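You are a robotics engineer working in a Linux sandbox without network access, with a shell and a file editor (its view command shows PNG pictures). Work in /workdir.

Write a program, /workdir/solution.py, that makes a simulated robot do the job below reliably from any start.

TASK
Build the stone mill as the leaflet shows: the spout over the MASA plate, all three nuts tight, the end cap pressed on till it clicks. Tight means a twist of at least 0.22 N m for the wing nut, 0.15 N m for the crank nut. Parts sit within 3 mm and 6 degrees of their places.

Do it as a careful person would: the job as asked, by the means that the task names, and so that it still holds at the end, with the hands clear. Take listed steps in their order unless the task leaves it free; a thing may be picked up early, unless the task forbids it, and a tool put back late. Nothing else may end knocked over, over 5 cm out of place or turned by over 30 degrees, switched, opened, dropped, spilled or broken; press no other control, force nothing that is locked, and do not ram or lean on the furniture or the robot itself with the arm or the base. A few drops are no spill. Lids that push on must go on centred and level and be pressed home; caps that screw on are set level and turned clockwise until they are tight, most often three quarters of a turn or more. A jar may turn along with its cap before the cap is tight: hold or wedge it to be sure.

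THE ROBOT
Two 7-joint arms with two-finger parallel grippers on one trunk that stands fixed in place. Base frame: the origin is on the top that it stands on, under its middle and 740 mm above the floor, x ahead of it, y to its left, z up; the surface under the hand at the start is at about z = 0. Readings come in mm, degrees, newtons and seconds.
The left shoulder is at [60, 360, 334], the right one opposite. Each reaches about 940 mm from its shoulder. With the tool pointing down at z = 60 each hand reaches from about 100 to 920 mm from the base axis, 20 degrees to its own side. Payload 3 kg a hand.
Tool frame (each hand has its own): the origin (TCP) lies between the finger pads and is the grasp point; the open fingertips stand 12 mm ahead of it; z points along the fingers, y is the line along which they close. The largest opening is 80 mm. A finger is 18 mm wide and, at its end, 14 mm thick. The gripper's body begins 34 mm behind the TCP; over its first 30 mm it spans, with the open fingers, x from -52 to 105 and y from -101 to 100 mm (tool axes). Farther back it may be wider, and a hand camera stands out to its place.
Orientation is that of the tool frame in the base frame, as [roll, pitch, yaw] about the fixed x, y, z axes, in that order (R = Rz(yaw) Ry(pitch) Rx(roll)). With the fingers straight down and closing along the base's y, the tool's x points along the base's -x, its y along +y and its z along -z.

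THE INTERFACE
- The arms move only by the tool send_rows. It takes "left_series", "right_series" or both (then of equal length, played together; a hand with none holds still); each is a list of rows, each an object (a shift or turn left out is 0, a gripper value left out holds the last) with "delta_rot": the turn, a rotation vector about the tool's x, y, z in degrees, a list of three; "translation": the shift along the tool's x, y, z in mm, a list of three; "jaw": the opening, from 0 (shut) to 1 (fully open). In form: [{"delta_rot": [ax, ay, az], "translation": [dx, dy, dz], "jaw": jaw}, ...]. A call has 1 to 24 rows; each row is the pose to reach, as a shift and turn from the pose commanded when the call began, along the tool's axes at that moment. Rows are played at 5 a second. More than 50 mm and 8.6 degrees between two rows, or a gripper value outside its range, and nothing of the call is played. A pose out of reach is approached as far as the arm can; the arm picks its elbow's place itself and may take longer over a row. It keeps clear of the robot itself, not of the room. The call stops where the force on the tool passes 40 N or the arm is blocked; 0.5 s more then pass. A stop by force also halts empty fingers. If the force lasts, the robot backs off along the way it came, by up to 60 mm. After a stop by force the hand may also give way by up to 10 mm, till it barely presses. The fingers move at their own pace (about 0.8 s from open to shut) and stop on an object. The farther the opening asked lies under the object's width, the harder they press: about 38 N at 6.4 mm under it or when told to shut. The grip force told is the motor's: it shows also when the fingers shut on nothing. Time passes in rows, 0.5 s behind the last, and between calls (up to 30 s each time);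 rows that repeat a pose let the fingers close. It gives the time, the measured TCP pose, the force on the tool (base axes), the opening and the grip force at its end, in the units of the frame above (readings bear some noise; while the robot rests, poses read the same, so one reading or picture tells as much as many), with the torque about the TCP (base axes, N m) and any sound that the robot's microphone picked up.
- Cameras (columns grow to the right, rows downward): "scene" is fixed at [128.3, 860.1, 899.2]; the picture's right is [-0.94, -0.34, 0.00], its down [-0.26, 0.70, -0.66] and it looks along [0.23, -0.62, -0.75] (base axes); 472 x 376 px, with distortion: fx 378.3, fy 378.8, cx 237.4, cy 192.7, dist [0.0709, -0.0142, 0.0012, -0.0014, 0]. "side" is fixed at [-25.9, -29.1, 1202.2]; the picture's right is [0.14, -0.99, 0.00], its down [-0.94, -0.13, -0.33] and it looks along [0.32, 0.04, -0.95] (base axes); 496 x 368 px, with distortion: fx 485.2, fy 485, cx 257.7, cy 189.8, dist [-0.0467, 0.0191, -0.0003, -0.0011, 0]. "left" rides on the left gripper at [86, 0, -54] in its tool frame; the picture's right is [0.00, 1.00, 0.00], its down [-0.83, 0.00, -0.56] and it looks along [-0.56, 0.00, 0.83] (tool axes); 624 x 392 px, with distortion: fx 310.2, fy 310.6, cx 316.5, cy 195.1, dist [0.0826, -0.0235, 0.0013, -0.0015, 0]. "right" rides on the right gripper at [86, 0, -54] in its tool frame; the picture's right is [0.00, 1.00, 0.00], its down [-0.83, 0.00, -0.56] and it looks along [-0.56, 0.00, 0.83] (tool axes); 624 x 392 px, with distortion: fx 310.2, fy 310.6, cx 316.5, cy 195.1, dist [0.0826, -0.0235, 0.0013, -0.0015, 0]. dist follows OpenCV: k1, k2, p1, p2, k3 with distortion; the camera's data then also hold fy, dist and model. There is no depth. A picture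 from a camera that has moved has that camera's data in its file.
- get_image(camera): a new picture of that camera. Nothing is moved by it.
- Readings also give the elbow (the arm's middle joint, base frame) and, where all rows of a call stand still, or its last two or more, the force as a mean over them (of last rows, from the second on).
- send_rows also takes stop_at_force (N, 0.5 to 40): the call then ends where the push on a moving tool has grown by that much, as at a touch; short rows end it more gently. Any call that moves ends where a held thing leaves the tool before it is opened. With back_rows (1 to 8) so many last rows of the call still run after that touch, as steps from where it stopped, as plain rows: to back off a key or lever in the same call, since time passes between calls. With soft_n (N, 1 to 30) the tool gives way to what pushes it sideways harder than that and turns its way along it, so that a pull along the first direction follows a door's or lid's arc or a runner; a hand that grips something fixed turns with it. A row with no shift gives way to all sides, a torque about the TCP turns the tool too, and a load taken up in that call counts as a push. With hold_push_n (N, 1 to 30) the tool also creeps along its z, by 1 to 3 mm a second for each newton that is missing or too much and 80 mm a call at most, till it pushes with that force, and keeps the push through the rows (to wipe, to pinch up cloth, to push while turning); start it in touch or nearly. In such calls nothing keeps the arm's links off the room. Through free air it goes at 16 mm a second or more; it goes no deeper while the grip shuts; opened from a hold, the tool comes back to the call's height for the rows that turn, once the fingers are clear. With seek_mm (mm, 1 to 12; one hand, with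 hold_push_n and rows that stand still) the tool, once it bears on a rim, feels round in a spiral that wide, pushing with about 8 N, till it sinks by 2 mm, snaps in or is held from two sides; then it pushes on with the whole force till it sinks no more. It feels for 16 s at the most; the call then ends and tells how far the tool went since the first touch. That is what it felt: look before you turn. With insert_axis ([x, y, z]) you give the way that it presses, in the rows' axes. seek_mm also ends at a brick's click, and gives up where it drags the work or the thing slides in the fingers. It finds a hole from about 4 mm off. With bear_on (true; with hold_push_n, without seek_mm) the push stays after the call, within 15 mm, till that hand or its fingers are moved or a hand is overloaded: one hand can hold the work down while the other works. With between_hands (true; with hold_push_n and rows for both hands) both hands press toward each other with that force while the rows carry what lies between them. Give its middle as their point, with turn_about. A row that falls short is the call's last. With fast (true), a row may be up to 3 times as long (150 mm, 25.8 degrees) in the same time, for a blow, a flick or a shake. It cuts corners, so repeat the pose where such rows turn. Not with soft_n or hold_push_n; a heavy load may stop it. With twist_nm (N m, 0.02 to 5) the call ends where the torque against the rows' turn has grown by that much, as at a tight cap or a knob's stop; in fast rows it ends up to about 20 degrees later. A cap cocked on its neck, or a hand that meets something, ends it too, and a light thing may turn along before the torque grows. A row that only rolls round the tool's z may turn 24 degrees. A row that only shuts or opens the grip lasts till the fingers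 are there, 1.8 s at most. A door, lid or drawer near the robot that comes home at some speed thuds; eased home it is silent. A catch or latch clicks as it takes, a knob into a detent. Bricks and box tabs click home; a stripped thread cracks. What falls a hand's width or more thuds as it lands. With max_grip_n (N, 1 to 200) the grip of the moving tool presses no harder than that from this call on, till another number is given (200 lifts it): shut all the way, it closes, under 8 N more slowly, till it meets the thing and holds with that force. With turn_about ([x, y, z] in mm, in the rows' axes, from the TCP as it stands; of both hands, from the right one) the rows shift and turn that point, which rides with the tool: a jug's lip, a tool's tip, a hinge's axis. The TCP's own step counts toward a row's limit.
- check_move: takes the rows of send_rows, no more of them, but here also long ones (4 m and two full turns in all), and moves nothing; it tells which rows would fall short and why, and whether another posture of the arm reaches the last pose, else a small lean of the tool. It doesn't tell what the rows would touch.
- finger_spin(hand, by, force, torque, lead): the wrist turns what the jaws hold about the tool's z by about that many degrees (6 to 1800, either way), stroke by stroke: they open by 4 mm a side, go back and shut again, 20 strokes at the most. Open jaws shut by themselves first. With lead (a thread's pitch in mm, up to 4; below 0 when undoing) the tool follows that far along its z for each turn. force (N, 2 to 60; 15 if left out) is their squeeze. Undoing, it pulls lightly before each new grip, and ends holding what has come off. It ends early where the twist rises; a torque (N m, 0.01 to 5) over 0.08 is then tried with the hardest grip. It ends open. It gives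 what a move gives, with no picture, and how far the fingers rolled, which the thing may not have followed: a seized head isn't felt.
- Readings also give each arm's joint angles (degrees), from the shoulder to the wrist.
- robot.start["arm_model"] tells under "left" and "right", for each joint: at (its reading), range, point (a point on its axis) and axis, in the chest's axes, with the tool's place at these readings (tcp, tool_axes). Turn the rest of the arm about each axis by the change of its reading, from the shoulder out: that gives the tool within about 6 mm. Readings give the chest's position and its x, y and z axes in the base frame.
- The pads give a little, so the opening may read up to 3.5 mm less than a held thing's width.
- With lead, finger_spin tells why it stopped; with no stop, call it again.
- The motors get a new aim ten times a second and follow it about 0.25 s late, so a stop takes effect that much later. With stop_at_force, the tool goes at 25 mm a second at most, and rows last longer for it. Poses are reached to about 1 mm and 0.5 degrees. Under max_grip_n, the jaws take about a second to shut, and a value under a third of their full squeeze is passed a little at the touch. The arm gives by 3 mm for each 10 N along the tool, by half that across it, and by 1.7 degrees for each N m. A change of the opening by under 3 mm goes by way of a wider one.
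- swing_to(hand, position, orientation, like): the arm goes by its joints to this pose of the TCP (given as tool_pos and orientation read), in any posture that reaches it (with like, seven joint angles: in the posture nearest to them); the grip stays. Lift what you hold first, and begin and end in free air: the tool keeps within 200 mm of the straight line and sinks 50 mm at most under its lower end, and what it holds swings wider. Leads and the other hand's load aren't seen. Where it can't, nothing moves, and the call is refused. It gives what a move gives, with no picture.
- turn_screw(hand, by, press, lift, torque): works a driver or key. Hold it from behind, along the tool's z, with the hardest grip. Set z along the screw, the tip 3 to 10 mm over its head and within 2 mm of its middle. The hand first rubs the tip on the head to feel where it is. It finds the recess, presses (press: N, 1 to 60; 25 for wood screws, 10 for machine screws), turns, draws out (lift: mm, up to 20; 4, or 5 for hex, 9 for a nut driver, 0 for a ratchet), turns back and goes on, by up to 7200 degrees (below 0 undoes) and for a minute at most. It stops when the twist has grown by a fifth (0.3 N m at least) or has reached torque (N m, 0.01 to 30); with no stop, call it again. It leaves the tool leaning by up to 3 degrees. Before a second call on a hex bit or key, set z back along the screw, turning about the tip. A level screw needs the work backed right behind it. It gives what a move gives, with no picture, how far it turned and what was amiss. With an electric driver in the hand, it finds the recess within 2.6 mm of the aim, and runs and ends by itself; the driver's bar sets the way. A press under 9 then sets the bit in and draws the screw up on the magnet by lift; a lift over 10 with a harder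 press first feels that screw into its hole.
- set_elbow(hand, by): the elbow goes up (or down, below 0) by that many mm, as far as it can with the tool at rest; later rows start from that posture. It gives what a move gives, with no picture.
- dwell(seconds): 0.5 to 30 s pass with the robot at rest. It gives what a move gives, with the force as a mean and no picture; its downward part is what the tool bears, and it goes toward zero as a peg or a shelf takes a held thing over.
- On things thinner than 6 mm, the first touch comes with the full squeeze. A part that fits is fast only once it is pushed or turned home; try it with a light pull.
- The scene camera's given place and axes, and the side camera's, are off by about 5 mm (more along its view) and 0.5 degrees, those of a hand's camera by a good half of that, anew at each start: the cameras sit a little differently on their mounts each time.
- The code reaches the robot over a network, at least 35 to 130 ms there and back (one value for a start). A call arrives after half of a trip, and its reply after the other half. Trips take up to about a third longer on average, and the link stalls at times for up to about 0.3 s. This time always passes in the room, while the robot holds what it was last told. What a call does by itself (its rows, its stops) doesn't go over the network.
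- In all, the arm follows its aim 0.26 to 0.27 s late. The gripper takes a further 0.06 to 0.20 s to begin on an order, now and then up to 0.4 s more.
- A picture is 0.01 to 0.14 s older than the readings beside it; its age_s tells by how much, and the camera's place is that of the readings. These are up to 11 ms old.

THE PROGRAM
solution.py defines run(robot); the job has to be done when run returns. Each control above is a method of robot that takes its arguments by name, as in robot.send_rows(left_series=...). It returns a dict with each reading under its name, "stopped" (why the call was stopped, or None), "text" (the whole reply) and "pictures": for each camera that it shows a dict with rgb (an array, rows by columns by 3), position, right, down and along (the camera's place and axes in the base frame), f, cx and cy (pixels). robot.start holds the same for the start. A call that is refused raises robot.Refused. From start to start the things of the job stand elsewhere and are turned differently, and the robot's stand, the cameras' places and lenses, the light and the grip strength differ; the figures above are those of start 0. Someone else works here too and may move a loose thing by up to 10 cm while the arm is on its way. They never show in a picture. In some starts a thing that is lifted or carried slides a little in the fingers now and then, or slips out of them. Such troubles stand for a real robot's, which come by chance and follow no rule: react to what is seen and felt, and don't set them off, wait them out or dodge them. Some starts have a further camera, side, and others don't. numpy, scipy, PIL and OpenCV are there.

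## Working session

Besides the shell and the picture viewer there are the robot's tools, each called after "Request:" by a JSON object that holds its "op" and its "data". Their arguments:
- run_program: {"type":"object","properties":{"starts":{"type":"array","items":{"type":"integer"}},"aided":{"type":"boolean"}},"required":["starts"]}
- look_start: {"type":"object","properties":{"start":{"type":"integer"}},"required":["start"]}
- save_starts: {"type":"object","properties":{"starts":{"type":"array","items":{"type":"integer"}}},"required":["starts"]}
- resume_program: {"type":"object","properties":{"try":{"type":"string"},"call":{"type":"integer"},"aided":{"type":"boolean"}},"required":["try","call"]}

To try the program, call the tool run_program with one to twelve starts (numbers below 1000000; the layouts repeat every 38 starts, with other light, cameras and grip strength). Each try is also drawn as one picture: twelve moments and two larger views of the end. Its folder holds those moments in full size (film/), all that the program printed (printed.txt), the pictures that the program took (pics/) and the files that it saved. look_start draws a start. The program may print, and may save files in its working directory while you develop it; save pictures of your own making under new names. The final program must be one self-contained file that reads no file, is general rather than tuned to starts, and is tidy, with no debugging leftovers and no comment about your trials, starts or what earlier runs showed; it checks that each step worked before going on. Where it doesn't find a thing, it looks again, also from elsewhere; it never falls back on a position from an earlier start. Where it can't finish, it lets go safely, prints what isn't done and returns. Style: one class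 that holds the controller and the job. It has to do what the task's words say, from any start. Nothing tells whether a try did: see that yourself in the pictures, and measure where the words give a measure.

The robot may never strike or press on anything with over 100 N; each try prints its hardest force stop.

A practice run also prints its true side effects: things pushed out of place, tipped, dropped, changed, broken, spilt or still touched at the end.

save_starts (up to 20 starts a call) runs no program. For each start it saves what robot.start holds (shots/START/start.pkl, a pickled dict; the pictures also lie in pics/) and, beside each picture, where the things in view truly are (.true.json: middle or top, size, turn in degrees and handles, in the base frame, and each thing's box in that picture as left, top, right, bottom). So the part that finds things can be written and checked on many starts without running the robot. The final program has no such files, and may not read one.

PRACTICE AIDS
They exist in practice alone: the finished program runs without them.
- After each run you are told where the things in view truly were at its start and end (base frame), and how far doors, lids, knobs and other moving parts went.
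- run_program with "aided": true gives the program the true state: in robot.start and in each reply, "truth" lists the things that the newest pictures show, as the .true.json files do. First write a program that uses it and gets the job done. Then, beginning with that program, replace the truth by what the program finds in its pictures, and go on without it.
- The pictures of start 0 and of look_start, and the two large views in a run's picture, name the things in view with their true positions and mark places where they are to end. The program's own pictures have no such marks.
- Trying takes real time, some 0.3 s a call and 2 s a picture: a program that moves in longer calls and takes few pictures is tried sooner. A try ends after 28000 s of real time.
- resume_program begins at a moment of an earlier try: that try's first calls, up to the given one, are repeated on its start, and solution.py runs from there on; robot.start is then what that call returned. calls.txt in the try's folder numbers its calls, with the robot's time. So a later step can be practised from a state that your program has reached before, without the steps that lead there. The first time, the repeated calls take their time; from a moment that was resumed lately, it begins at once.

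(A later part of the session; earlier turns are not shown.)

```bash
cd /workdir && wc -l src/*.py && ls dev runs && cat src/a_geom.py src/b_parts.py
```

```text
   145 src/a_geom.py
    53 src/b_parts.py
   159 src/c_arm.py
   285 src/d_vision.py
   198 src/e_find.py
   104 src/f_kinds.py
   302 src/m_motion.py
   244 src/n_see.py
   150 src/o_plan.py
    42 src/p_steps.py
   368 src/q_work.py
  2050 total
dev:
__pycache__
_h.py
ba.py
build.py
cal.pkl
cam.py
dv.py
ex.py
h1.py
h10.py
h11.py
h2.py
h3.py
h4.py
h5.py
h6.py
h7.py
h8.py
h9.py
hook_base.py
lay.py
lg.py
likeerr.py
map.py
meas.py
mill.py
mill_old.py
mk.sh
mont.py
ov.py
p0.txt
p1.txt
pf.py
pk.py
rings.py
t1.py
t10.py
t11.py
t12.py
t13.py
t14.py
t15.py
t15.sh
t16.py
t17.py
t18.py
t19.py
t2.py
t20.py
t21.py
t22.py
t23.py
t24.py
t25.py
t26.py
t27.py
t28.py
t29.py
t3.py
t30.py
t31.py
t32.py
t33.py
t34.py
t4.py
t5.py
t6.py
t7.py
t8.py
t9.py
undef.py
worlds.pkl

runs:
003_start0
004_start0
005_start0
006_start0
007_start0
007_start13
008_start1
008_start10
008_start15
008_start19
008_start26
008_start3
008_start31
008_start37
008_start5
008_start6
008_start7
008_start8
009_start0
009_start1
009_start12
009_start16
009_start17
009_start2
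009_start4
009_start9
010_start0
011_start0
012_start1
012_start4
013_start1
013_start4
014_start1
015_start1
016_start1
016_start10
016_start26
016_start6
017_start26
018_start10
018_start20
018_start21
018_start6
019_start10
019_start20
019_start25
019_start6
020_start1
020_start20
020_start25
020_start6
021_start20
"""Builds the stone mill of the leaflet with two arms and their hand cameras.

Lengths are in mm, angles in degrees, poses are 4x4 matrices in the base frame.
A part's own frame has z along its hole and its origin in its underside.
"""
from itertools import product
from types import SimpleNamespace as Record

import cv2
import numpy as np
from scipy import ndimage
from scipy.sparse.csgraph import dijkstra
from scipy.spatial.transform import Rotation

inv, norm = np.linalg.inv, np.linalg.norm


# ---------------------------------------------------------------- poses

def shift(x=0.0, y=0.0, z=0.0):
    pose = np.eye(4)
    pose[:3, 3] = x, y, z
    return pose


def turn(x=0.0, y=0.0, z=0.0):
    """The pose turned by a rotation vector."""
    pose = np.eye(4)
    pose[:3, :3] = Rotation.from_rotvec([x, y, z], degrees=True).as_matrix()
    return pose


def twist(six):
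    return shift(*six[:3]) @ turn(*six[3:6])


def untwist(pose):
    return np.r_[pose[:3, 3], Rotation.from_matrix(pose[:3, :3]).as_rotvec(degrees=True)]


def apply(pose, points):
    return np.asarray(points, float) @ pose[:3, :3].T + pose[:3, 3]


def unit(vectors):
    return vectors / np.maximum(norm(vectors, axis=-1, keepdims=True), 1e-9)


def yaw_of(pose):
    return np.degrees(np.arctan2(pose[1, 0], pose[0, 0]))


def tilt_of(pose):
    return np.degrees(np.arccos(np.clip(pose[2, 2], -1, 1)))


def wrap(angle, period=360.0):
    return (angle + period / 2) % period - period / 2


def raised(pose, height):
    return shift(z=height) @ pose


def between(start, end, share):
    return start @ twist(share * untwist(inv(start) @ end))


DOWN = turn(y=180)
MOUNT = shift(86, 0, -54) @ turn(z=90) @ turn(x=-34.23)


# ---------------------------------------------------------------- solids

def loft(sections, y=0.0, hole=False):
    """A solid through sections (z, x of the middle, half length, half width, radius)."""
    return Record(sections=np.array(sections, float), y=y, hole=hole)


def lathe(profile, x=0.0, y=0.0, hole=False):
    """A round solid through (z, radius) pairs."""
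    return loft([(z, x, 0, 0, r) for z, r in profile], y, hole)


def square(profile, hole=False):
    """A square solid through (z, half side) pairs."""
    return loft([(z, 0, h, h, 0) for z, h in profile], 0.0, hole)


def block(xs, ys, zs, hole=False):
    section = (np.mean(xs), np.ptp(xs) / 2, np.ptp(ys) / 2, 0)
    return loft([(z, *section) for z in zs], np.mean(ys), hole)


def solid(*lofts):
    """A shape made by adding and cutting away the lofts in turn."""
    corners = []
    for piece in lofts:
        z, x, hx, hy, r = piece.sections.T
        if not piece.hole:
            corners += [(min(x - hx - r), piece.y - max(hy + r), z[0]),
                        (max(x + hx + r), piece.y + max(hy + r), z[-1])]
    low, high = np.min(corners, 0), np.max(corners, 0)
    return Record(lofts=lofts, low=low, high=high, middle=(low + high) / 2, edges=None)


def loft_distance(piece, points):
    zs, xs, hxs, hys, rs = piece.sections.T
    z = points[..., 2]
    a = np.abs(points[..., 0] - np.interp(z, zs, xs)) - np.interp(z, zs, hxs)
    b = np.abs(points[..., 1] - piece.y) - np.interp(z, zs, hys)
    side = (np.hypot(np.maximum(a, 0), np.maximum(b, 0)) + np.minimum(np.maximum(a, b), 0)
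            - np.interp(z, zs, rs))
    slopes = (np.abs(np.diff(hxs + rs)) + np.abs(np.diff(xs))) / np.diff(zs)
    if slopes.any():
        segment = np.clip(np.searchsorted(zs, z) - 1, 0, len(slopes) - 1)
        side = side / np.hypot(1, np.minimum(slopes, 1.5))[segment]
    ends = np.maximum(zs[0] - z, z - zs[-1])
    return np.hypot(np.maximum(side, 0), np.maximum(ends, 0)) + np.minimum(np.maximum(side, ends), 0)


def distance(shape, points):
    """Signed distance of points, given in the shape's frame, from its surface."""
    result = np.inf
    for piece in shape.lofts:
        gap = loft_distance(piece, points)
        result = np.maximum(result, -gap) if piece.hole else np.minimum(result, gap)
    return result


def body_distance(bodies, points, reach):
    """Distance of points from the nearest (shape, pose); exact only up to reach."""
    result = np.full(points.shape[:-1], 1e3)
    for shape, pose in bodies:
        local = (points - pose[:3, 3]) @ pose[:3, :3]
        near = np.maximum(shape.low - local, local - shape.high).max(-1) < reach
        if near.any():
            result[near] = np.minimum(result[near], distance(shape, local[near]))
    return result


def row_of_balls(start, end, radius, spacing=None):
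    start, end = np.array(start, float), np.array(end, float)
    count = int(np.ceil(norm(end - start) / (spacing or radius))) + 1
    return np.c_[np.linspace(start, end, count), np.full(count, radius)]


# ---------------------------------------------------------------- the parts

def bore(profile, make=lathe, through=True):
    """A hole that opens upward and, if through, downward too."""
    (low, first), (high, last) = profile[0], profile[-1]
    return make([(low - 20, first)] * through + list(profile) + [(high + 20, last)], hole=True)


def post(y):
    return [lathe([(18, 15.7), (21.5, 15.7), (29, 9), (133, 8.7), (136.4, 10.8), (140, 10.8)], y=y),
            lathe([(140, 3.9), (164, 3.9), (165, 3.1)], y=y)]


def wing(side):
    return loft([(3.2, side * 7.5, 1.5, 2, 0), (11.3, side * 11.5, 5.5, 2, 0), (14.8, side * 13, 5, 2, 0),
                 (20.7, side * 15.3, 2.5, 2, 0)])


POST_Y = 112
BASE = solid(block((-85, 85), (-135, 135), (0, 18)), square([(18, 16), (31, 16)]), square([(31, 14.8), (34, 14.8)]),
             *post(POST_Y), *post(-POST_Y), bore([(4, 6.35), (31, 6.35)], through=False), bore([(31, 7.4), (34, 7.4)], through=False),
             *[lathe([(18, 5.5), (19, 5.3)], x, y) for x, y in product((-68, 68), (-118, 118))])
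TROUGH = solid(lathe([(0, 79.6), (24, 79.6)]), block((-108, -70), (-21, 21), (0, 24)),
               bore([(3.5, 76.6), (24, 76.6)], through=False), block((-130, -60), (-18, 18), (3.5, 24, 44), hole=True),
               bore([(0, 16.5), (3.5, 16.5)], square))
BED = solid(lathe([(0, 55.1), (30.2, 55.1)]), bore([(0, 16.7), (30.2, 16.7)], square))
SPINDLE = solid(lathe([(0, 4.5), (2.5, 6), (49, 6)]), square([(49, 6), (122, 6), (124, 5)]), lathe([(124, 6), (162, 6)]),
                square([(162, 4.2), (178, 4.2)]), lathe([(178, 3), (190, 3)]))
RUNNER = solid(lathe([(0, 55), (22.7, 55), (25.9, 49.1), (26.7, 26)]), lathe([(26, 25.9), (42.4, 25.9), (43.6, 24)]),
               bore([(0, 21), (43.6, 21)]), block((-21.5, 21.5), (-4.9, 4.9), (2, 13.9)), square([(2, 10.3), (14, 10.3)]),
               bore([(2, 7.1), (14, 7.1)], square))
WORM = solid(lathe([(0, 12.2), (45, 12.2)]), lathe([(45, 11), (50, 11)]), bore([(0, 6.65), (50, 6.65)], square))
HOPPER = solid(lathe([(0, 29.5), (18.5, 29.5), (50, 58.9), (54, 58.9)]), bore([(0, 26.3), (18.5, 26.3), (50, 54.4), (54, 54.4)]))
BRIDGE = solid(block((-125.5, 125.5), (-13, 13), (0, 12)), lathe([(0, 21), (12, 21)]), bore([(0, 9.1), (12, 9.1)]),
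               *[lathe([(z, 4.1) for z in (-20, 0, 12, 32)], x, hole=True) for x in (-POST_Y, POST_Y)])
BUSH = solid(lathe([(0, 7.8), (2.5, 7.8)]), lathe([(2.5, 9), (13, 9)]), lathe([(13, 14), (22, 14)]), bore([(0, 6.2), (22, 6.2)]))
WING_NUT = solid(lathe([(0, 8.9), (12, 7.55)]), wing(1), wing(-1), bore([(0, 4.1), (12, 4.1)]))
CRANK_ARM = 75.5
CRANK = solid(lathe([(0, 12), (18, 12)]), block((-CRANK_ARM, 0), (-8, 8), (0, 9.3)),
              lathe([(0, 12), (9.3, 12)], -CRANK_ARM), lathe([(9.3, 3.75), (73.3, 3.75)], -CRANK_ARM),
              bore([(0, 4.5), (18, 4.5)], square))
CRANK_NUT = solid(lathe([(0, 8.5), (5.5, 8.5)]), lathe([(5.5, 13), (16, 13)]), bore([(0, 3), (16, 3)]))
GRIP = solid(lathe([(0, 10.5), (8, 12.6), (28, 13.8), (47, 12.3), (55.3, 10.5)]), bore([(0, 5), (55.3, 5)]))
CAP = solid(lathe([(0, 8.4), (1.2, 9.4), (13.6, 9.4), (15.8, 5.7)]))
LEAFLET = solid(block((-96, 96), (-210, 210), (0, 3)), loft([(0, -94, 2, 210, 0), (265, 56, 2, 210, 0)]),
                loft([(0, 0, 90, 185, 0), (200, 25, 5, 185, 0)]))
SPINDLE_FOOT = 4.0
UNSEEN = solid(block((150, 900), (-1200, 1400), (0, 280)))
ORDER = ("trough", "bed stone", "spindle", "runner stone", "feed worm", "hopper", "bridge", "bush", "first wing nut",
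         "second wing nut", "crank", "crank nut", "grip", "end cap")
KEEP_FREE = solid(block((-150, 110), (-135, 135), (0, 50)))
```

```bash
cd /workdir && cat src/c_arm.py src/f_kinds.py
```

```text
# ---------------------------------------------------------------- the arms

def hand_balls():
    """Balls (x, y, z, radius) in the tool frame that fill the gripper without its fingers."""
    rows = [row_of_balls((x, -92, -39), (x, 92, -39), 5, 7) for x in (-14, 0, 14)]
    rows += [row_of_balls((0, -81, -56), (0, 81, -56), 21, 14),
             row_of_balls((0, -77, -78), (0, 77, -78), 25, 20),
             row_of_balls((0, -75, -104), (0, 75, -104), 28, 30),
             row_of_balls((0, 0, -95), (0, 0, -95), 33),
             row_of_balls((0, -76, -130), (0, 76, -130), 24, 40),
             row_of_balls((0, 0, -135), (0, 0, -245), 49, 22),
             row_of_balls((30, 0, -94), (76, 0, -75), 5, 6),
             row_of_balls((87, 0, -66), (87, 0, -66), 16)]
    rows += [row_of_balls((x, -10, z), (x, 10, z), 4, 7)
             for x, z in ((72, -66), (83, -60), (93, -53), (101, -67), (-47, -46), (-47, -58),
                          (-47, -68), (-47, -77), (-36, -46))]
    return np.vstack(rows)


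def finger_balls():
    """Balls in the tool frame that fill both fingers when they are shut."""
    tip = [(x, y, z, 3) for x, y, z in product((-6, 0, 6), (3, 11), (TIP - 3, 3, -3))]
    shank = [(x, y, z, 5.5) for x in (-4.5, 4.5) for y, z in ((13, -10), (17, -17), (20, -24), (20, -31))]
    return np.vstack([tip + shank, np.array(tip + shank) * (1, -1, 1, 1)])


TIP = 12.0
READY = (-15.0, 0.0, 115.0, 0.0, 80.0)
HAND_BALLS, FINGER_BALLS = hand_balls(), finger_balls()


def placed_fingers(poses, openings):
    spread = np.sign(FINGER_BALLS[:, 1:2]) * poses[:, None, :3, 1] * np.reshape(openings, (-1, 1, 1)) / 2
    return placed_balls(poses, FINGER_BALLS) + spread


def make_arm(model, chest):
    """The arm's chain and balls round its links, from the robot's own description."""
    points = apply(chest, model["point"])
    axes = unit(np.array(model["axis"]) @ chest[:3, :3].T)
    tool = np.eye(4)
    tool[:3, :3] = Rotation.from_matrix(np.array(model["tool_axes"]).T).as_matrix()
    tool[:3, 3] = model["tcp"]
    shoulder, upper, elbow, wrist = points[0], points[2], points[3], points[4]
    fore = axes[4] * np.sign(axes[4] @ (wrist - elbow))
    strap = -np.sign(shoulder[1]) * axes[5]
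    links = [(1, row_of_balls(shoulder - 65 * axes[1], shoulder + 65 * axes[1], 66)),
             (1, row_of_balls(between_points(shoulder, upper, 0.3), upper, 64)),
             (3, row_of_balls(elbow - 55 * axes[3], elbow + 55 * axes[3], 62)),
             (3, row_of_balls(wrist - 350 * fore, wrist - 200 * fore, 60, 50)),
             (4, row_of_balls(wrist - 160 * fore + 55 * strap, wrist - 50 * fore + 88 * strap, 44, 37)),
             (4, row_of_balls(wrist, wrist + 80 * strap, 56, 40))]
    limits = np.array(model["range"], float).T
    limits[1, 3] -= 2
    return Record(at=np.array(model["at"]), limits=limits, points=points, axes=axes,
                  cross=np.cross(np.eye(3), axes[:, None]), tool=chest @ tool, shoulder=shoulder,
                  side=np.sign(shoulder[1]), balls=np.vstack([b for _, b in links]),
                  ball_link=np.concatenate([[k] * len(b) for k, b in links]))


def between_points(start, end, share):
    return start + share * (end - start)


def link_motions(arm, joints):
    """How far each link has moved from its described place: (n, 7, 4, 4) for joints (n, 7)."""
    angle = np.radians(joints - arm.at)[..., None, None]
    rotation = np.eye(3) + np.sin(angle) * arm.cross + (1 - np.cos(angle)) * (arm.cross @ arm.cross)
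    motions = np.tile(np.eye(4), (len(joints), 7, 1, 1))
    motions[..., :3, :3] = rotation
    motions[..., :3, 3] = arm.points - (rotation @ arm.points[..., None])[..., 0]
    for k in range(1, 7):
        motions[:, k] = motions[:, k - 1] @ motions[:, k]
    return motions


def tool_poses(arm, joints):
    return link_motions(arm, np.atleast_2d(joints))[:, 6] @ arm.tool


def placed_balls(poses, balls):
    """Middles (n, m, 3) of balls that ride with each of the poses."""
    return balls[:, :3] @ poses[:, :3, :3].transpose(0, 2, 1) + poses[:, None, :3, 3]


def link_balls(arm, joints):
    motions = link_motions(arm, joints)[:, arm.ball_link]
    return (motions[..., :3, :3] @ arm.balls[:, :3, None])[..., 0] + motions[..., :3, 3]


def joint_room(arm, joints):
    return np.minimum(joints - arm.limits[0], arm.limits[1] - joints)


def solve_joints(arm, goals, seeds, rounds=25, comfort=0.0):
    """Joints near the seeds that reach the goal poses, and whether they do."""
    joints = np.array(seeds, float)
    for step in range(rounds + 1):
        motions = link_motions(arm, joints)
        tool = motions[:, 6] @ arm.tool
        twists = Rotation.from_matrix(goals[:, :3, :3] @ tool[:, :3, :3].transpose(0, 2, 1)).as_rotvec()
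        error = np.c_[(goals[:, :3, 3] - tool[:, :3, 3]) / 300, twists]
        if step == rounds:
            return joints, norm(error, axis=1) < 0.003
        axes = (motions[..., :3, :3] @ arm.axes[..., None])[..., 0]
        points = (motions[..., :3, :3] @ arm.points[..., None])[..., 0] + motions[..., :3, 3]
        rates = np.concatenate([np.cross(axes, tool[:, None, :3, 3] - points) / 300, axes], 2)
        jacobian = rates.transpose(0, 2, 1)
        push = np.radians(np.maximum(25 + arm.limits[0] - joints, 0) - np.maximum(25 + joints - arm.limits[1], 0))
        push *= comfort * (step < rounds - 4)
        error -= (jacobian @ push[..., None])[..., 0]
        damping = (1e-4 + 0.03 * (error ** 2).sum(1))[:, None, None] * np.eye(6)
        change = (rates @ np.linalg.solve(jacobian @ rates + damping, error[..., None]))[..., 0] + push
        change *= np.minimum(1, 0.5 / np.maximum(np.abs(change).max(1, keepdims=True), 1e-9))
        joints = np.clip(joints + np.degrees(change), arm.limits[0] + 2, arm.limits[1] - 2)


def posture_seeds(arm, goals):
    """First guesses (n, k, 7) of the joints for each goal, with the elbow and the wrist in several places."""
    wrist = goals[:, :3, 3] - 207 * goals[:, :3, 2] - arm.shoulder
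    bearing = -arm.side * np.degrees(np.arctan2(wrist[:, 1], wrist[:, 0]))
    lean = np.interp(norm(wrist[:, :2], axis=1), (200, 450, 750), (-10, 10, 60))
    bend = np.interp(norm(wrist, axis=1), (250, 500, 720), (165, 120, 50))
    seeds = []
    for swivel, roll, flex in ((0, 0, 60), (0, 70, 60), (0, -70, 60), (55, 0, 60), (-55, 0, 60), (55, 90, 60), (-55, -90, 60),
                               (-90, 70, 60), (90, -70, 60), (0, 140, 0), (0, -140, 0)):
        seed = np.c_[bearing - 0.7 * swivel, lean + 0.25 * abs(swivel) + (60 - flex) / 3, 0 * lean + swivel, bend,
                     np.tile((roll, flex, -45), (len(goals), 1))]
        rest = inv(tool_poses(arm, seed)) @ goals
        spin = np.degrees(np.arctan2(rest[:, 1, 0] - rest[:, 0, 1], rest[:, 0, 0] + rest[:, 1, 1]))
        seed[:, 6] += spin * np.sign(arm.axes[6] @ arm.tool[:3, 2])
        seeds.append(np.clip(seed, arm.limits[0] + 10, arm.limits[1] - 10))
    return np.stack(seeds, 1)


def posture_cost(arm, joints):
    """Low for a posture with a raised elbow and room at every joint."""
    cramped = (np.maximum(22 - joint_room(arm, joints), 0) ** 2).sum(-1) / 100
    return (cramped + (joints[..., 2] / 90) ** 2 + (joints[..., 4] / 110) ** 2
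            + (np.maximum(45 - joints[..., 3], 0) / 12) ** 2 + (np.minimum(joints[..., 1], 0) / 60) ** 2)


HAND_HULL = np.vstack([row_of_balls((0, -70, -70), (0, 70, -70), 42, 35), row_of_balls((0, -35, -8), (0, 35, -8), 25, 35),
                       row_of_balls((0, 0, -135), (0, 0, -245), 50, 55), row_of_balls((0, -70, -125), (0, 70, -125), 32, 140),
                       row_of_balls((87, 0, -66), (87, 0, -66), 22)])
POLE = solid(lathe([(0, 52), (85, 52)]), block((-115, 58), (-28, 28), (85, 118)),
             loft([(110, 0, 0, 0, 22), (850, -165, 0, 0, 22)]), block((-200, -70), (-70, 70), (830, 940)))
PEDESTAL = solid(lathe([(0, 76), (60, 70), (140, 58), (280, 58)]),
                 loft([(0, -70, 55, 65, 30), (90, -45, 35, 35, 30), (140, -10, 20, 20, 30)]))
PEDESTAL_GUARD = solid(lathe([(0, 106), (420, 106)]))
KEEP_OFF = 136.0


def ball_gaps(middles, radii, other_middles, other_radii):
    """The least gap between two sets of balls, for each of n placings."""
    apart = norm(middles[:, :, None] - other_middles[:, None], axis=-1)
    return (apart - radii[:, None] - other_radii).min((1, 2))


# ---------------------------------------------------------------- the kinds of parts and how to hold them

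def pinch(point, azimuth, lean, width, cost=0.0, spare=11, roll=0.0, exact=True):
    """A grasp in a part's frame. The fingers close across the azimuth; a positive lean lifts the camera.

    A grasp that is not exact serves only to move the part about on the table.
    """
    pose = shift(*point) @ turn(z=azimuth) @ turn(x=roll) @ turn(y=lean) @ DOWN
    return Record(pose=pose, width=width, opening=min(width + spare, 80), cost=cost, exact=exact)


def over(floor, lean):
    """The height of the tool when its leaning fingertips are just over a floor."""
    return floor + TIP * np.cos(np.radians(lean)) + 9 * abs(np.sin(np.radians(lean)))


def lowest_tip(tool):
    return tool[2, 3] + TIP * tool[2, 2] - 9 * abs(tool[2, 0])


def round_pinches(floor, width, leans, exact_leans, step=15, x=0, cost=0.0):
    return [pinch((x, 0, over(floor, lean)), azimuth, lean, width, cost + abs(lean) / 25, exact=lean in exact_leans)
            for azimuth, lean in product(range(0, 360, step), leans)]


def turned(grasp, angle):
    return Record(**{**vars(grasp), "pose": turn(z=angle) @ grasp.pose})


def filling(shape):
    """Balls that cover the shape, for keeping it clear of things while it is carried."""
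    step = np.clip(norm(shape.high - shape.low) / 14, 5, 13)
    axes = [np.linspace(low + 2, high - 2, int((high - low) / step) + 2) for low, high in zip(shape.low, shape.high)]
    points = np.array(list(product(*axes)))
    points = points[distance(shape, points) < 0.45 * step]
    return np.c_[points, np.full(len(points), 0.4 * step)]


def kind(shape, colours, level, period, grasps, outline_period=None, rest=np.eye(4)):
    """level is the height at which it shows best; period is the turn that leaves it as it was, 0 if any does."""
    return Record(shape=shape, colours=colours, level=level, period=period, grasps=grasps, rest=rest,
                  balls=filling(shape), outline_period=period if outline_period is None else outline_period)


SIDES = (0, 180)
LEANS = (0, 20, -20, 40, -40, 55)
KINDS = {
    "trough": kind(TROUGH, (GREY,), 12, 360, [
        turned(pinch((0, 78.1, over(5.5, lean)), side, lean, 3, abs(lean) / 20, 24), angle)
        for angle, side, lean in product(range(120, 421, 10), SIDES, (0, 20, -20))]),
    "runner stone": kind(RUNNER, (GREY, RED), 26, 90, round_pinches(29, 52, (42, 62), (42, 62), 5, cost=-1.5) + round_pinches(29, 52, (0, 20), ()), 0),
    "bed stone": kind(BED, (GREY,), 26, 90, [
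        turned(pinch((0, 35.5, over(14.5, lean)), side, lean, 38, abs(lean) / 15, 14), angle)
        for angle, side, lean in product(range(0, 360, 90), SIDES, (0, 12, -12))], 0),
    "hopper": kind(HOPPER, (GREY,), 42, 0, [
        turned(pinch((0, 52.5, 48), side, lean, 3, abs(lean) / 20, 50, 39 if side else -39), angle)
        for angle, side, lean in product(range(0, 360, 15), SIDES, (0, 20, -20))]),
    "bridge": kind(BRIDGE, (RED,), 12, 180, [
        pinch((x, 0, over(1, lean)), side, lean, 26, abs(lean) / 30 + abs(x) / 40)
        for x, side, lean in product((-55, -45, -35, 35, 45, 55), SIDES, (0, 15, -15, 30, -30))]),
    "spindle": kind(SPINDLE, (GREY,), 12, 90, [
        turned(pinch((np.sign(lean) * (over(1, 90 - abs(lean)) - 6), 0, z), 0, lean, 12, (z - 95) / 12 + abs(lean) / 60), angle)
        for angle, z, lean in product(range(0, 360, 90), (97, 108), (-90, -75, -60, -48, 68, 78, 90))],
        360, shift(-95, 0, 6) @ turn(y=90)),
    "crank": kind(CRANK, (RED,), 12, 360, [
        pinch((x, 0, over(floor, lean)), side, lean, width, abs(lean) / 25 + (x == 0) / 2)
        for (x, floor, width), side, lean in product(((-30, 1, 16), (0, 3, 24)), SIDES, LEANS)]
        + round_pinches(42, 7.6, LEANS, (), 30, -CRANK_ARM, 2)),
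    "feed worm": kind(WORM, (GREY,), 42, 90, round_pinches(30, 25, (44, 56), (44, 56), 5, cost=-1.5) + round_pinches(24, 25, LEANS, ()), 0),
    "grip": kind(GRIP, (HANDLE,), 42, 0, round_pinches(28, 26, LEANS, (0, 20, -20))),
    "bush": kind(BUSH, (BRASS, GLARE), 12, 0, round_pinches(13.5, 28, LEANS, (0,))),
    "crank nut": kind(CRANK_NUT, (BRASS, GLARE), 12, 0, round_pinches(5, 26, LEANS, (0,))),
    "wing nut": kind(WING_NUT, (GREY,), 12, 180, round_pinches(3.5, 16, LEANS, (0,), 180) + [
        turned(grasp, 90) for grasp in round_pinches(6, 36, LEANS, (), 180, cost=1)]),
    "end cap": kind(CAP, (GREY,), 12, 0, round_pinches(2, 19, LEANS, (0,))),
}

for name, sort in KINDS.items():
    sort.push = {"runner stone": 4, "feed worm": 4, "grip": 5, "bush": 4}.get(name, 3)
    sort.slack = {"trough": 1.2, "bed stone": 1.5, "runner stone": 10, "feed worm": 8, "crank": 8, "bridge": 0.5}.get(name, 0)
    sort.pivot = 5 if name in ("trough", "spindle", "crank", "bridge", "bed stone", "hopper") else 1
    sort.leeway = {"spindle": (18, 5), "bridge": (18, 5), "wing nut": (3, 25), "trough": (3, 4), "bed stone": (2, 3), "hopper": (3, 4),
                   "crank": (3, 5)}.get(name, (3, 15))
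    sort.short = {"runner stone": 7, "feed worm": 2.5}.get(name, 0)


def spiral(radius, slack, phase):
    """Offsets (x, y, turn) that wind out to the radius and come back to the middle, while they rock by the slack."""
    count = int(np.clip(6 * radius + 2, 10, 22))
    shares = np.sqrt(np.arange(1, count + 1) / count)
    angles = phase + shares * min(count * 2.6 / radius, 2 * np.pi * radius / 0.9)
    out = np.c_[radius * shares * np.cos(angles), radius * shares * np.sin(angles), slack * np.sin(np.arange(1, count + 1) * 2 * np.pi / count)]
    return np.vstack([out, 0.4 * out[-1], np.zeros(3)])


def part_span(shape):
    return (shape.high - shape.low)[:2].max()


def like_poses(pose, sort):
    """The poses in which a part of this kind looks and fits the same."""
    return [pose @ turn(z=angle) for angle in range(0, 360, sort.period or 30)]
```

```bash
cd /workdir && cat src/m_motion.py
```

```text
# ---------------------------------------------------------------- the controller and the job

Trouble = RuntimeError


class MillBuilder:
    HANDS = ("left", "right")

    def __init__(self, robot):
        self.robot = robot
        self.state = dict(robot.start)
        chest = shift(*self.state["chest position"])
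        chest[:3, :3] = Rotation.from_matrix(np.array(self.state["chest axes"]).T).as_matrix()
        self.arms = {hand: make_arm(self.state["arm_model"][hand], chest) for hand in self.HANDS}
        self.stand = [(POLE, np.eye(4))] + [(PEDESTAL, shift(*arm.shoulder[:2])) for arm in self.arms.values()]
        self.guards = [(PEDESTAL_GUARD, pose) for _, pose in self.stand[1:]]
        self.mount = {hand: np.eye(4) for hand in self.HANDS}
        self.bias = {hand: np.eye(4) for hand in self.HANDS}
        self.aim = {hand: self.reading(hand) for hand in self.HANDS}
        self.load = {hand: None for hand in self.HANDS}
        self.sounds = []
        self.random = np.random.default_rng(0)
        self.parts = {name: self.new_part(name) for name in ORDER}
        self.fixtures, self.clutter, self.wall, self.base = {}, None, 670.0, None

    # ------------------------------------------------------------ readings and single moves

    def call(self, control, **arguments):
        reply = getattr(self.robot, control)(**arguments)
        self.state.update(reply)
        self.sounds += [line for line in reply["text"].splitlines() if line.startswith("heard")]
        return reply

    def tool(self, hand):
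        """The tool's pose, as the hand's camera last bore it out."""
        return self.bias[hand] @ self.reading(hand)

    def reading(self, hand):
        pose = shift(*self.state[hand + "_tool_pos"])
        pose[:3, :3] = Rotation.from_euler("xyz", self.state[hand + "_orientation"], degrees=True).as_matrix()
        return pose

    def joints(self, hand):
        return np.array(self.state[hand + "_joint angles"], float)

    def opening(self, hand):
        return float(self.state[hand + "_opening"])

    def other(self, hand):
        return self.HANDS[hand == "left"]

    def look(self, hand):
        view = make_view(self.robot.get_image(camera=hand)["pictures"][hand], self.opening(hand))
        view.hand, view.reading = hand, self.reading(hand)
        view.camera = view.told @ self.mount[hand]
        self.bias[hand] = view.tool @ inv(view.reading)
        return view

    def play(self, hand, steps, opening=None, **options):
        """Plays poses given from the commanded pose; returns why the robot stopped, if it did."""
        rows = [dict(translation=six[:3].tolist(), delta_rot=six[3:].tolist()) for six in map(untwist, steps)]
        if opening is not None:
            for row, jaw in zip(rows, np.broadcast_to(opening, len(rows))):
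                row["jaw"] = float(np.clip(jaw / 80, 0, 1))
        stopped = self.call("send_rows", **{hand + "_series": rows}, **options)["stopped"]
        self.expect(hand, None if stopped else self.aim[hand] @ steps[-1])
        return stopped

    def expect(self, hand, aim):
        """Keeps track of the commanded pose, which the arm reaches only to a millimetre or so."""
        held = aim is not None and norm(untwist(inv(aim) @ self.reading(hand))) < 5
        self.aim[hand] = aim if held else self.reading(hand)

    def follow(self, hand, poses, opening=None, **options):
        """Moves through tool poses, one to a row; returns why the robot stopped, if it did."""
        for first in range(0, len(poses), 24):
            some = np.array(poses[first:first + 24])
            stopped = self.play(hand, inv(self.commanded(hand)) @ some, opening, **options)
            self.check_load(hand)
            if stopped:
                return stopped
            if norm(untwist(inv(self.tool(hand)) @ some[-1])) > 7:
                raise Trouble(f"the {hand} arm fell short of its aim")
        return None

    def commanded(self, hand):
        return self.bias[hand] @ self.aim[hand]

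    def glide(self, hand, *legs, **options):
        """Moves straight from pose to pose; each leg is a pose and the mm to go in a row."""
        poses = [self.commanded(hand)]
        for goal, pace in legs:
            start, way = poses[-1], untwist(inv(poses[-1]) @ goal)
            count = int(np.ceil(max(norm(way[:3]) / pace, norm(way[3:]) / 6, 1)))
            poses += [start @ twist(way * k / count) for k in range(1, count + 1)]
        return self.follow(hand, poses[1:], **options)

    def bear_down(self, hand, poses, push, **options):
        """Plays the level part of the poses while the tool sinks or bears down with a steady push."""
        start, poses = self.aim[hand], inv(self.bias[hand]) @ np.array(poses)
        poses[:, 2, 3] = start[2, 3]
        stopped = self.play(hand, inv(start) @ poses, hold_push_n=push, insert_axis=(-start[2, :3]).tolist(), **options)
        self.expect(hand, None if stopped else raised(poses[-1], self.reading(hand)[2, 3] - start[2, 3]))
        self.check_load(hand)
        return stopped

    def check_load(self, hand):
        load = self.load[hand]
        if load:
            load.part.trail = load.part.trail[-1:] + [apply(self.carried(hand), load.part.shape.middle)]
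            if self.opening(hand) < max(load.opening - 6, load.opening / 3):
                load.part.pose, self.load[hand] = None, None
                raise Trouble(f"the {load.part.name} slipped out of the fingers")

    def set_jaws(self, hand, opening, **options):
        return self.play(hand, [np.eye(4)], opening, **options)

    # ------------------------------------------------------------ room to move

    def bodies(self, without=()):
        held = [load.part.name for load in self.load.values() if load]
        parts = [(part.shape, part.pose) for name, part in self.parts.items()
                 if part.pose is not None and name not in without and name not in held]
        return parts + list(self.fixtures.values())

    def gaps(self, middles, radii, bodies, floor=0.0):
        """The least gap between balls and the room, for each of n placings."""
        gap = np.minimum(body_distance(bodies, middles, radii + 40), self.wall - middles[..., 0])
        gap = np.minimum(gap, middles[..., 2] - floor)
        if self.clutter:
            cells = np.moveaxis(middles - self.clutter.corner, -1, 0) / self.clutter.cell
            gap = np.minimum(gap, ndimage.map_coordinates(self.clutter.distances, cells, order=1, cval=1e3))
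        return np.minimum((gap - radii).min(-1), 40)

    def hand_gaps(self, poses, openings):
        bodies = self.bodies() + self.stand + self.guards
        return np.minimum(self.gaps(placed_balls(poses, HAND_BALLS), HAND_BALLS[:, 3], bodies),
                          self.gaps(placed_fingers(poses, openings), FINGER_BALLS[:, 3], bodies))

    def robot_balls(self, hand, joints):
        arm = self.arms[hand]
        middles = np.concatenate([link_balls(arm, joints), placed_balls(tool_poses(arm, joints), HAND_HULL)], 1)
        return middles, np.r_[arm.balls[:, 3], HAND_HULL[:, 3]], np.r_[arm.ball_link, [6] * len(HAND_HULL)]

    def arm_gaps(self, hand, joints, partner=True):
        """The least gap between the arm's links and the room, its own trunk and the other arm."""
        middles, radii, links = self.robot_balls(hand, joints)
        moving, far, trunk = (links > 1) & (links < 6), links > 3, links == 1
        gap = self.gaps(middles[:, moving], radii[moving], self.bodies() + self.stand)
        gap = np.minimum(gap, self.gaps(middles[:, trunk], radii[trunk], self.stand[:1]))
        gap = np.minimum(gap, ball_gaps(middles[:, far], radii[far], middles[:, trunk], radii[trunk]) + 4)
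        apart = norm(middles[..., :2] - self.arms[self.other(hand)].shoulder[:2], axis=2) - radii
        gap = np.minimum(gap, np.where((links < 6) | (middles[..., 2] > 215), apart - KEEP_OFF, 40).min(1))
        if partner:
            others, other_radii, _ = self.robot_balls(self.other(hand), self.joints(self.other(hand))[None])
            gap = np.minimum(gap, ball_gaps(middles, radii, others, other_radii) - 10)
        return gap

    def travel_gaps(self, hand, joints):
        poses = tool_poses(self.arms[hand], joints)
        gap = np.minimum(self.arm_gaps(hand, joints), self.hand_gaps(poses, self.opening(hand)))
        load = self.load[hand]
        if load:
            balls = load.part.kind.balls
            middles = placed_balls(poses @ load.pose, balls)
            others, radii, _ = self.robot_balls(self.other(hand), self.joints(self.other(hand))[None])
            gap = np.minimum(gap, self.gaps(middles, balls[:, 3], self.bodies() + self.stand))
            gap = np.minimum(gap, ball_gaps(middles, balls[:, 3], others, radii))
        return gap

    def postures(self, hand, chains, partner=False):
        """The best joints for each chain of poses (n, k, 4, 4) that the arm can follow, and their costs."""
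        arm, count = self.arms[hand], len(chains)
        seeds = posture_seeds(arm, chains[:, 0])
        owner = np.repeat(np.arange(count), seeds.shape[1])
        joints, reached = solve_joints(arm, chains[owner, 0], seeds.reshape(-1, 7), comfort=0.5)
        owner, joints = owner[reached], joints[reached]
        first, cost = joints, np.zeros(len(owner))
        for k in range(chains.shape[1]):
            if not len(owner):
                break
            moved, reached = solve_joints(arm, chains[owner, k], joints, rounds=6 * (k > 0))
            gap = self.arm_gaps(hand, moved, partner)
            cost = np.maximum(cost, posture_cost(arm, moved) + (np.maximum(30 - gap, 0) / 20) ** 2)
            good = reached & (gap > 8) & (joint_room(arm, moved).min(1) > 3) & (np.abs(moved - joints).max(1) < 50)
            owner, joints, first, cost = owner[good], moved[good], first[good], cost[good]
        cost = cost + np.abs(first - self.joints(hand)).sum(1) / 2000 + np.maximum(-arm.side * chains[owner, 0, 1, 3] - 80, 0) / 100
        best, costs = np.zeros((count, 7)), np.full(count, np.inf)
        for k in np.argsort(-cost):
            best[owner[k]], costs[owner[k]] = first[k], cost[k]
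        return best, costs

    def plan_path(self, hand, goal, margin=28):
        """The shortest joint waypoints from here to the goal that keep clear of everything, or None."""
        arm, ends = self.arms[hand], np.array([self.joints(hand), goal])
        end_gaps, nodes, checked = self.travel_gaps(hand, ends), list(ends), {}

        def free(way):
            needed = np.minimum((end_gaps - 2 + 0.8 * np.abs(way[:, None] - ends).max(2)).min(1), margin)
            return self.travel_gaps(hand, way) > needed

        def passable(i, j):
            if (i, j) not in checked:
                way = np.linspace(nodes[i], nodes[j], int(np.abs(nodes[j] - nodes[i]).max() / 2) + 2)
                checked[i, j] = checked[j, i] = all(free(way[k::4]).all() for k in (2, 0, 1, 3) if k < len(way))
            return checked[i, j]

        if passable(0, 1):
            return [goal]
        fresh, lifted = [], ends
        for height in (70, 150, 240):
            lifted = solve_joints(arm, raised(tool_poses(arm, ends), height), lifted, comfort=0.3)[0]
            fresh += list(lifted)
        bearings = -arm.side * np.degrees(np.arctan2(*(tool_poses(arm, ends)[:, :2, 3] - arm.shoulder[:2]).T[::-1]))
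        fresh += [np.r_[bearing, READY, spin] for bearing in (*bearings, 0) for spin in ends[:, 6]]
        for _ in range(6):
            fresh = np.clip(fresh, arm.limits[0] + 4, arm.limits[1] - 4)
            nodes += list(fresh[free(fresh)])
            lengths = norm((np.array(nodes)[:, None] - nodes) * (1, 1, 1, 1, 0.6, 0.6, 0.3), axis=2) + 10
            for _ in range(120):
                for pair in (pair for pair, good in checked.items() if not good):
                    lengths[pair] = 0
                way, before = [0], dijkstra(lengths, indices=1, return_predecessors=True)[1]
                while before[way[-1]] >= 0:
                    way.append(before[way[-1]])
                if len(way) == 1:
                    break
                if all(passable(i, j) for i, j in zip(way, way[1:])):
                    return [nodes[k] for k in way[1:]]
            fresh = np.array(nodes)[self.random.integers(len(nodes), size=30)] + self.random.normal(0, 18, (30, 7))
        return None

    def swing(self, hand, goal):
        """Goes straight to these joints, in legs so plain that the robot takes that very way; tells if it got there."""
        way = np.linspace(self.joints(hand), goal, int(np.abs(goal - self.joints(hand)).max() / 3) + 2)
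        poses = tool_poses(self.arms[hand], way)
        places, at = poses[:, :3, 3], 0
        while at < len(way) - 1:
            end = at + 1
            for k in range(at + 2, len(way)):
                leg = places[at:k + 1]
                if (k - at > (12 if leg[:, 2].min() < 300 else 30) or leg[:, 2].min() < min(leg[0, 2], leg[-1, 2]) - 20
                        or norm(leg - np.linspace(leg[0], leg[-1], len(leg)), axis=1).max() > 90):
                    break
                end = k
            angles = Rotation.from_matrix(poses[end, :3, :3]).as_euler("xyz", degrees=True)
            try:
                stopped = self.call("swing_to", hand=hand, position=places[end].tolist(), orientation=angles.tolist(),
                                    like=way[end].tolist())["stopped"]
                self.expect(hand, None if stopped else poses[end])
            except self.robot.Refused:
                end = min(end, at + 8)
                fine = tool_poses(self.arms[hand], np.linspace(way[at], way[end], 3 * (end - at) + 1))
                stopped = self.play(hand, inv(fine[0]) @ fine[1:])
            self.check_load(hand)
            if stopped:
                raise Trouble(f"the {hand} arm was stopped on its way: {stopped}")
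            if norm(np.subtract(*link_balls(self.arms[hand], np.array([self.joints(hand), way[end]]))), axis=1).max() > 30:
                return False
            at = end
        return True

    def travel(self, hand, goal):
        """Takes the arm to these joints, first sending the other arm away unless it holds something."""
        if not self.load[self.other(hand)]:
            self.park(self.other(hand))
        pose = tool_poses(self.arms[hand], goal)[0]
        for _ in range(5):
            path = self.plan_path(hand, goal) or self.plan_path(hand, goal, 16)
            if path is None:
                break
            if all(self.swing(hand, joints) for joints in path) or norm(untwist(inv(self.reading(hand)) @ pose)) < 3:
                return
        raise Trouble(f"there is no free way for the {hand} arm")

    def parked(self, hand):
        return np.abs(self.joints(hand)[:6] - np.r_[-65, READY]).max() < 12

    def park(self, hand):
        """Folds the arm away to its own side."""
        goal = np.r_[-65, READY, np.clip(self.joints(hand)[6], -120, 30)]
        if not self.parked(hand):
            all(self.swing(hand, joints) for joints in self.plan_path(hand, goal) or ())

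    def reach(self, hands, choices, costs):
        """Takes the best suited of the hands to the best of several tool poses; returns that hand, if any gets there."""
        choices, ways = np.array(choices), []
        for hand in hands:
            room = self.hand_gaps(choices, self.opening(hand))
            fits = np.flatnonzero(room > 10)
            if len(fits):
                joints, effort = self.postures(hand, choices[fits, None])
                effort += costs[fits] + (40 - room[fits]) / 20 + np.abs(joints - self.joints(hand)).max(1) / 100
                effort += 0.7 * self.parked(hand) + np.maximum(-self.arms[hand].side * choices[fits, 1, 3], 0) / 150
                ways.append((effort.min(), hand, joints[effort.argmin()]))
        effort, hand, joints = min(ways, key=lambda way: way[0], default=(np.inf, None, None))
        if np.isinf(effort):
            return None
        self.travel(hand, joints)
        return hand
```

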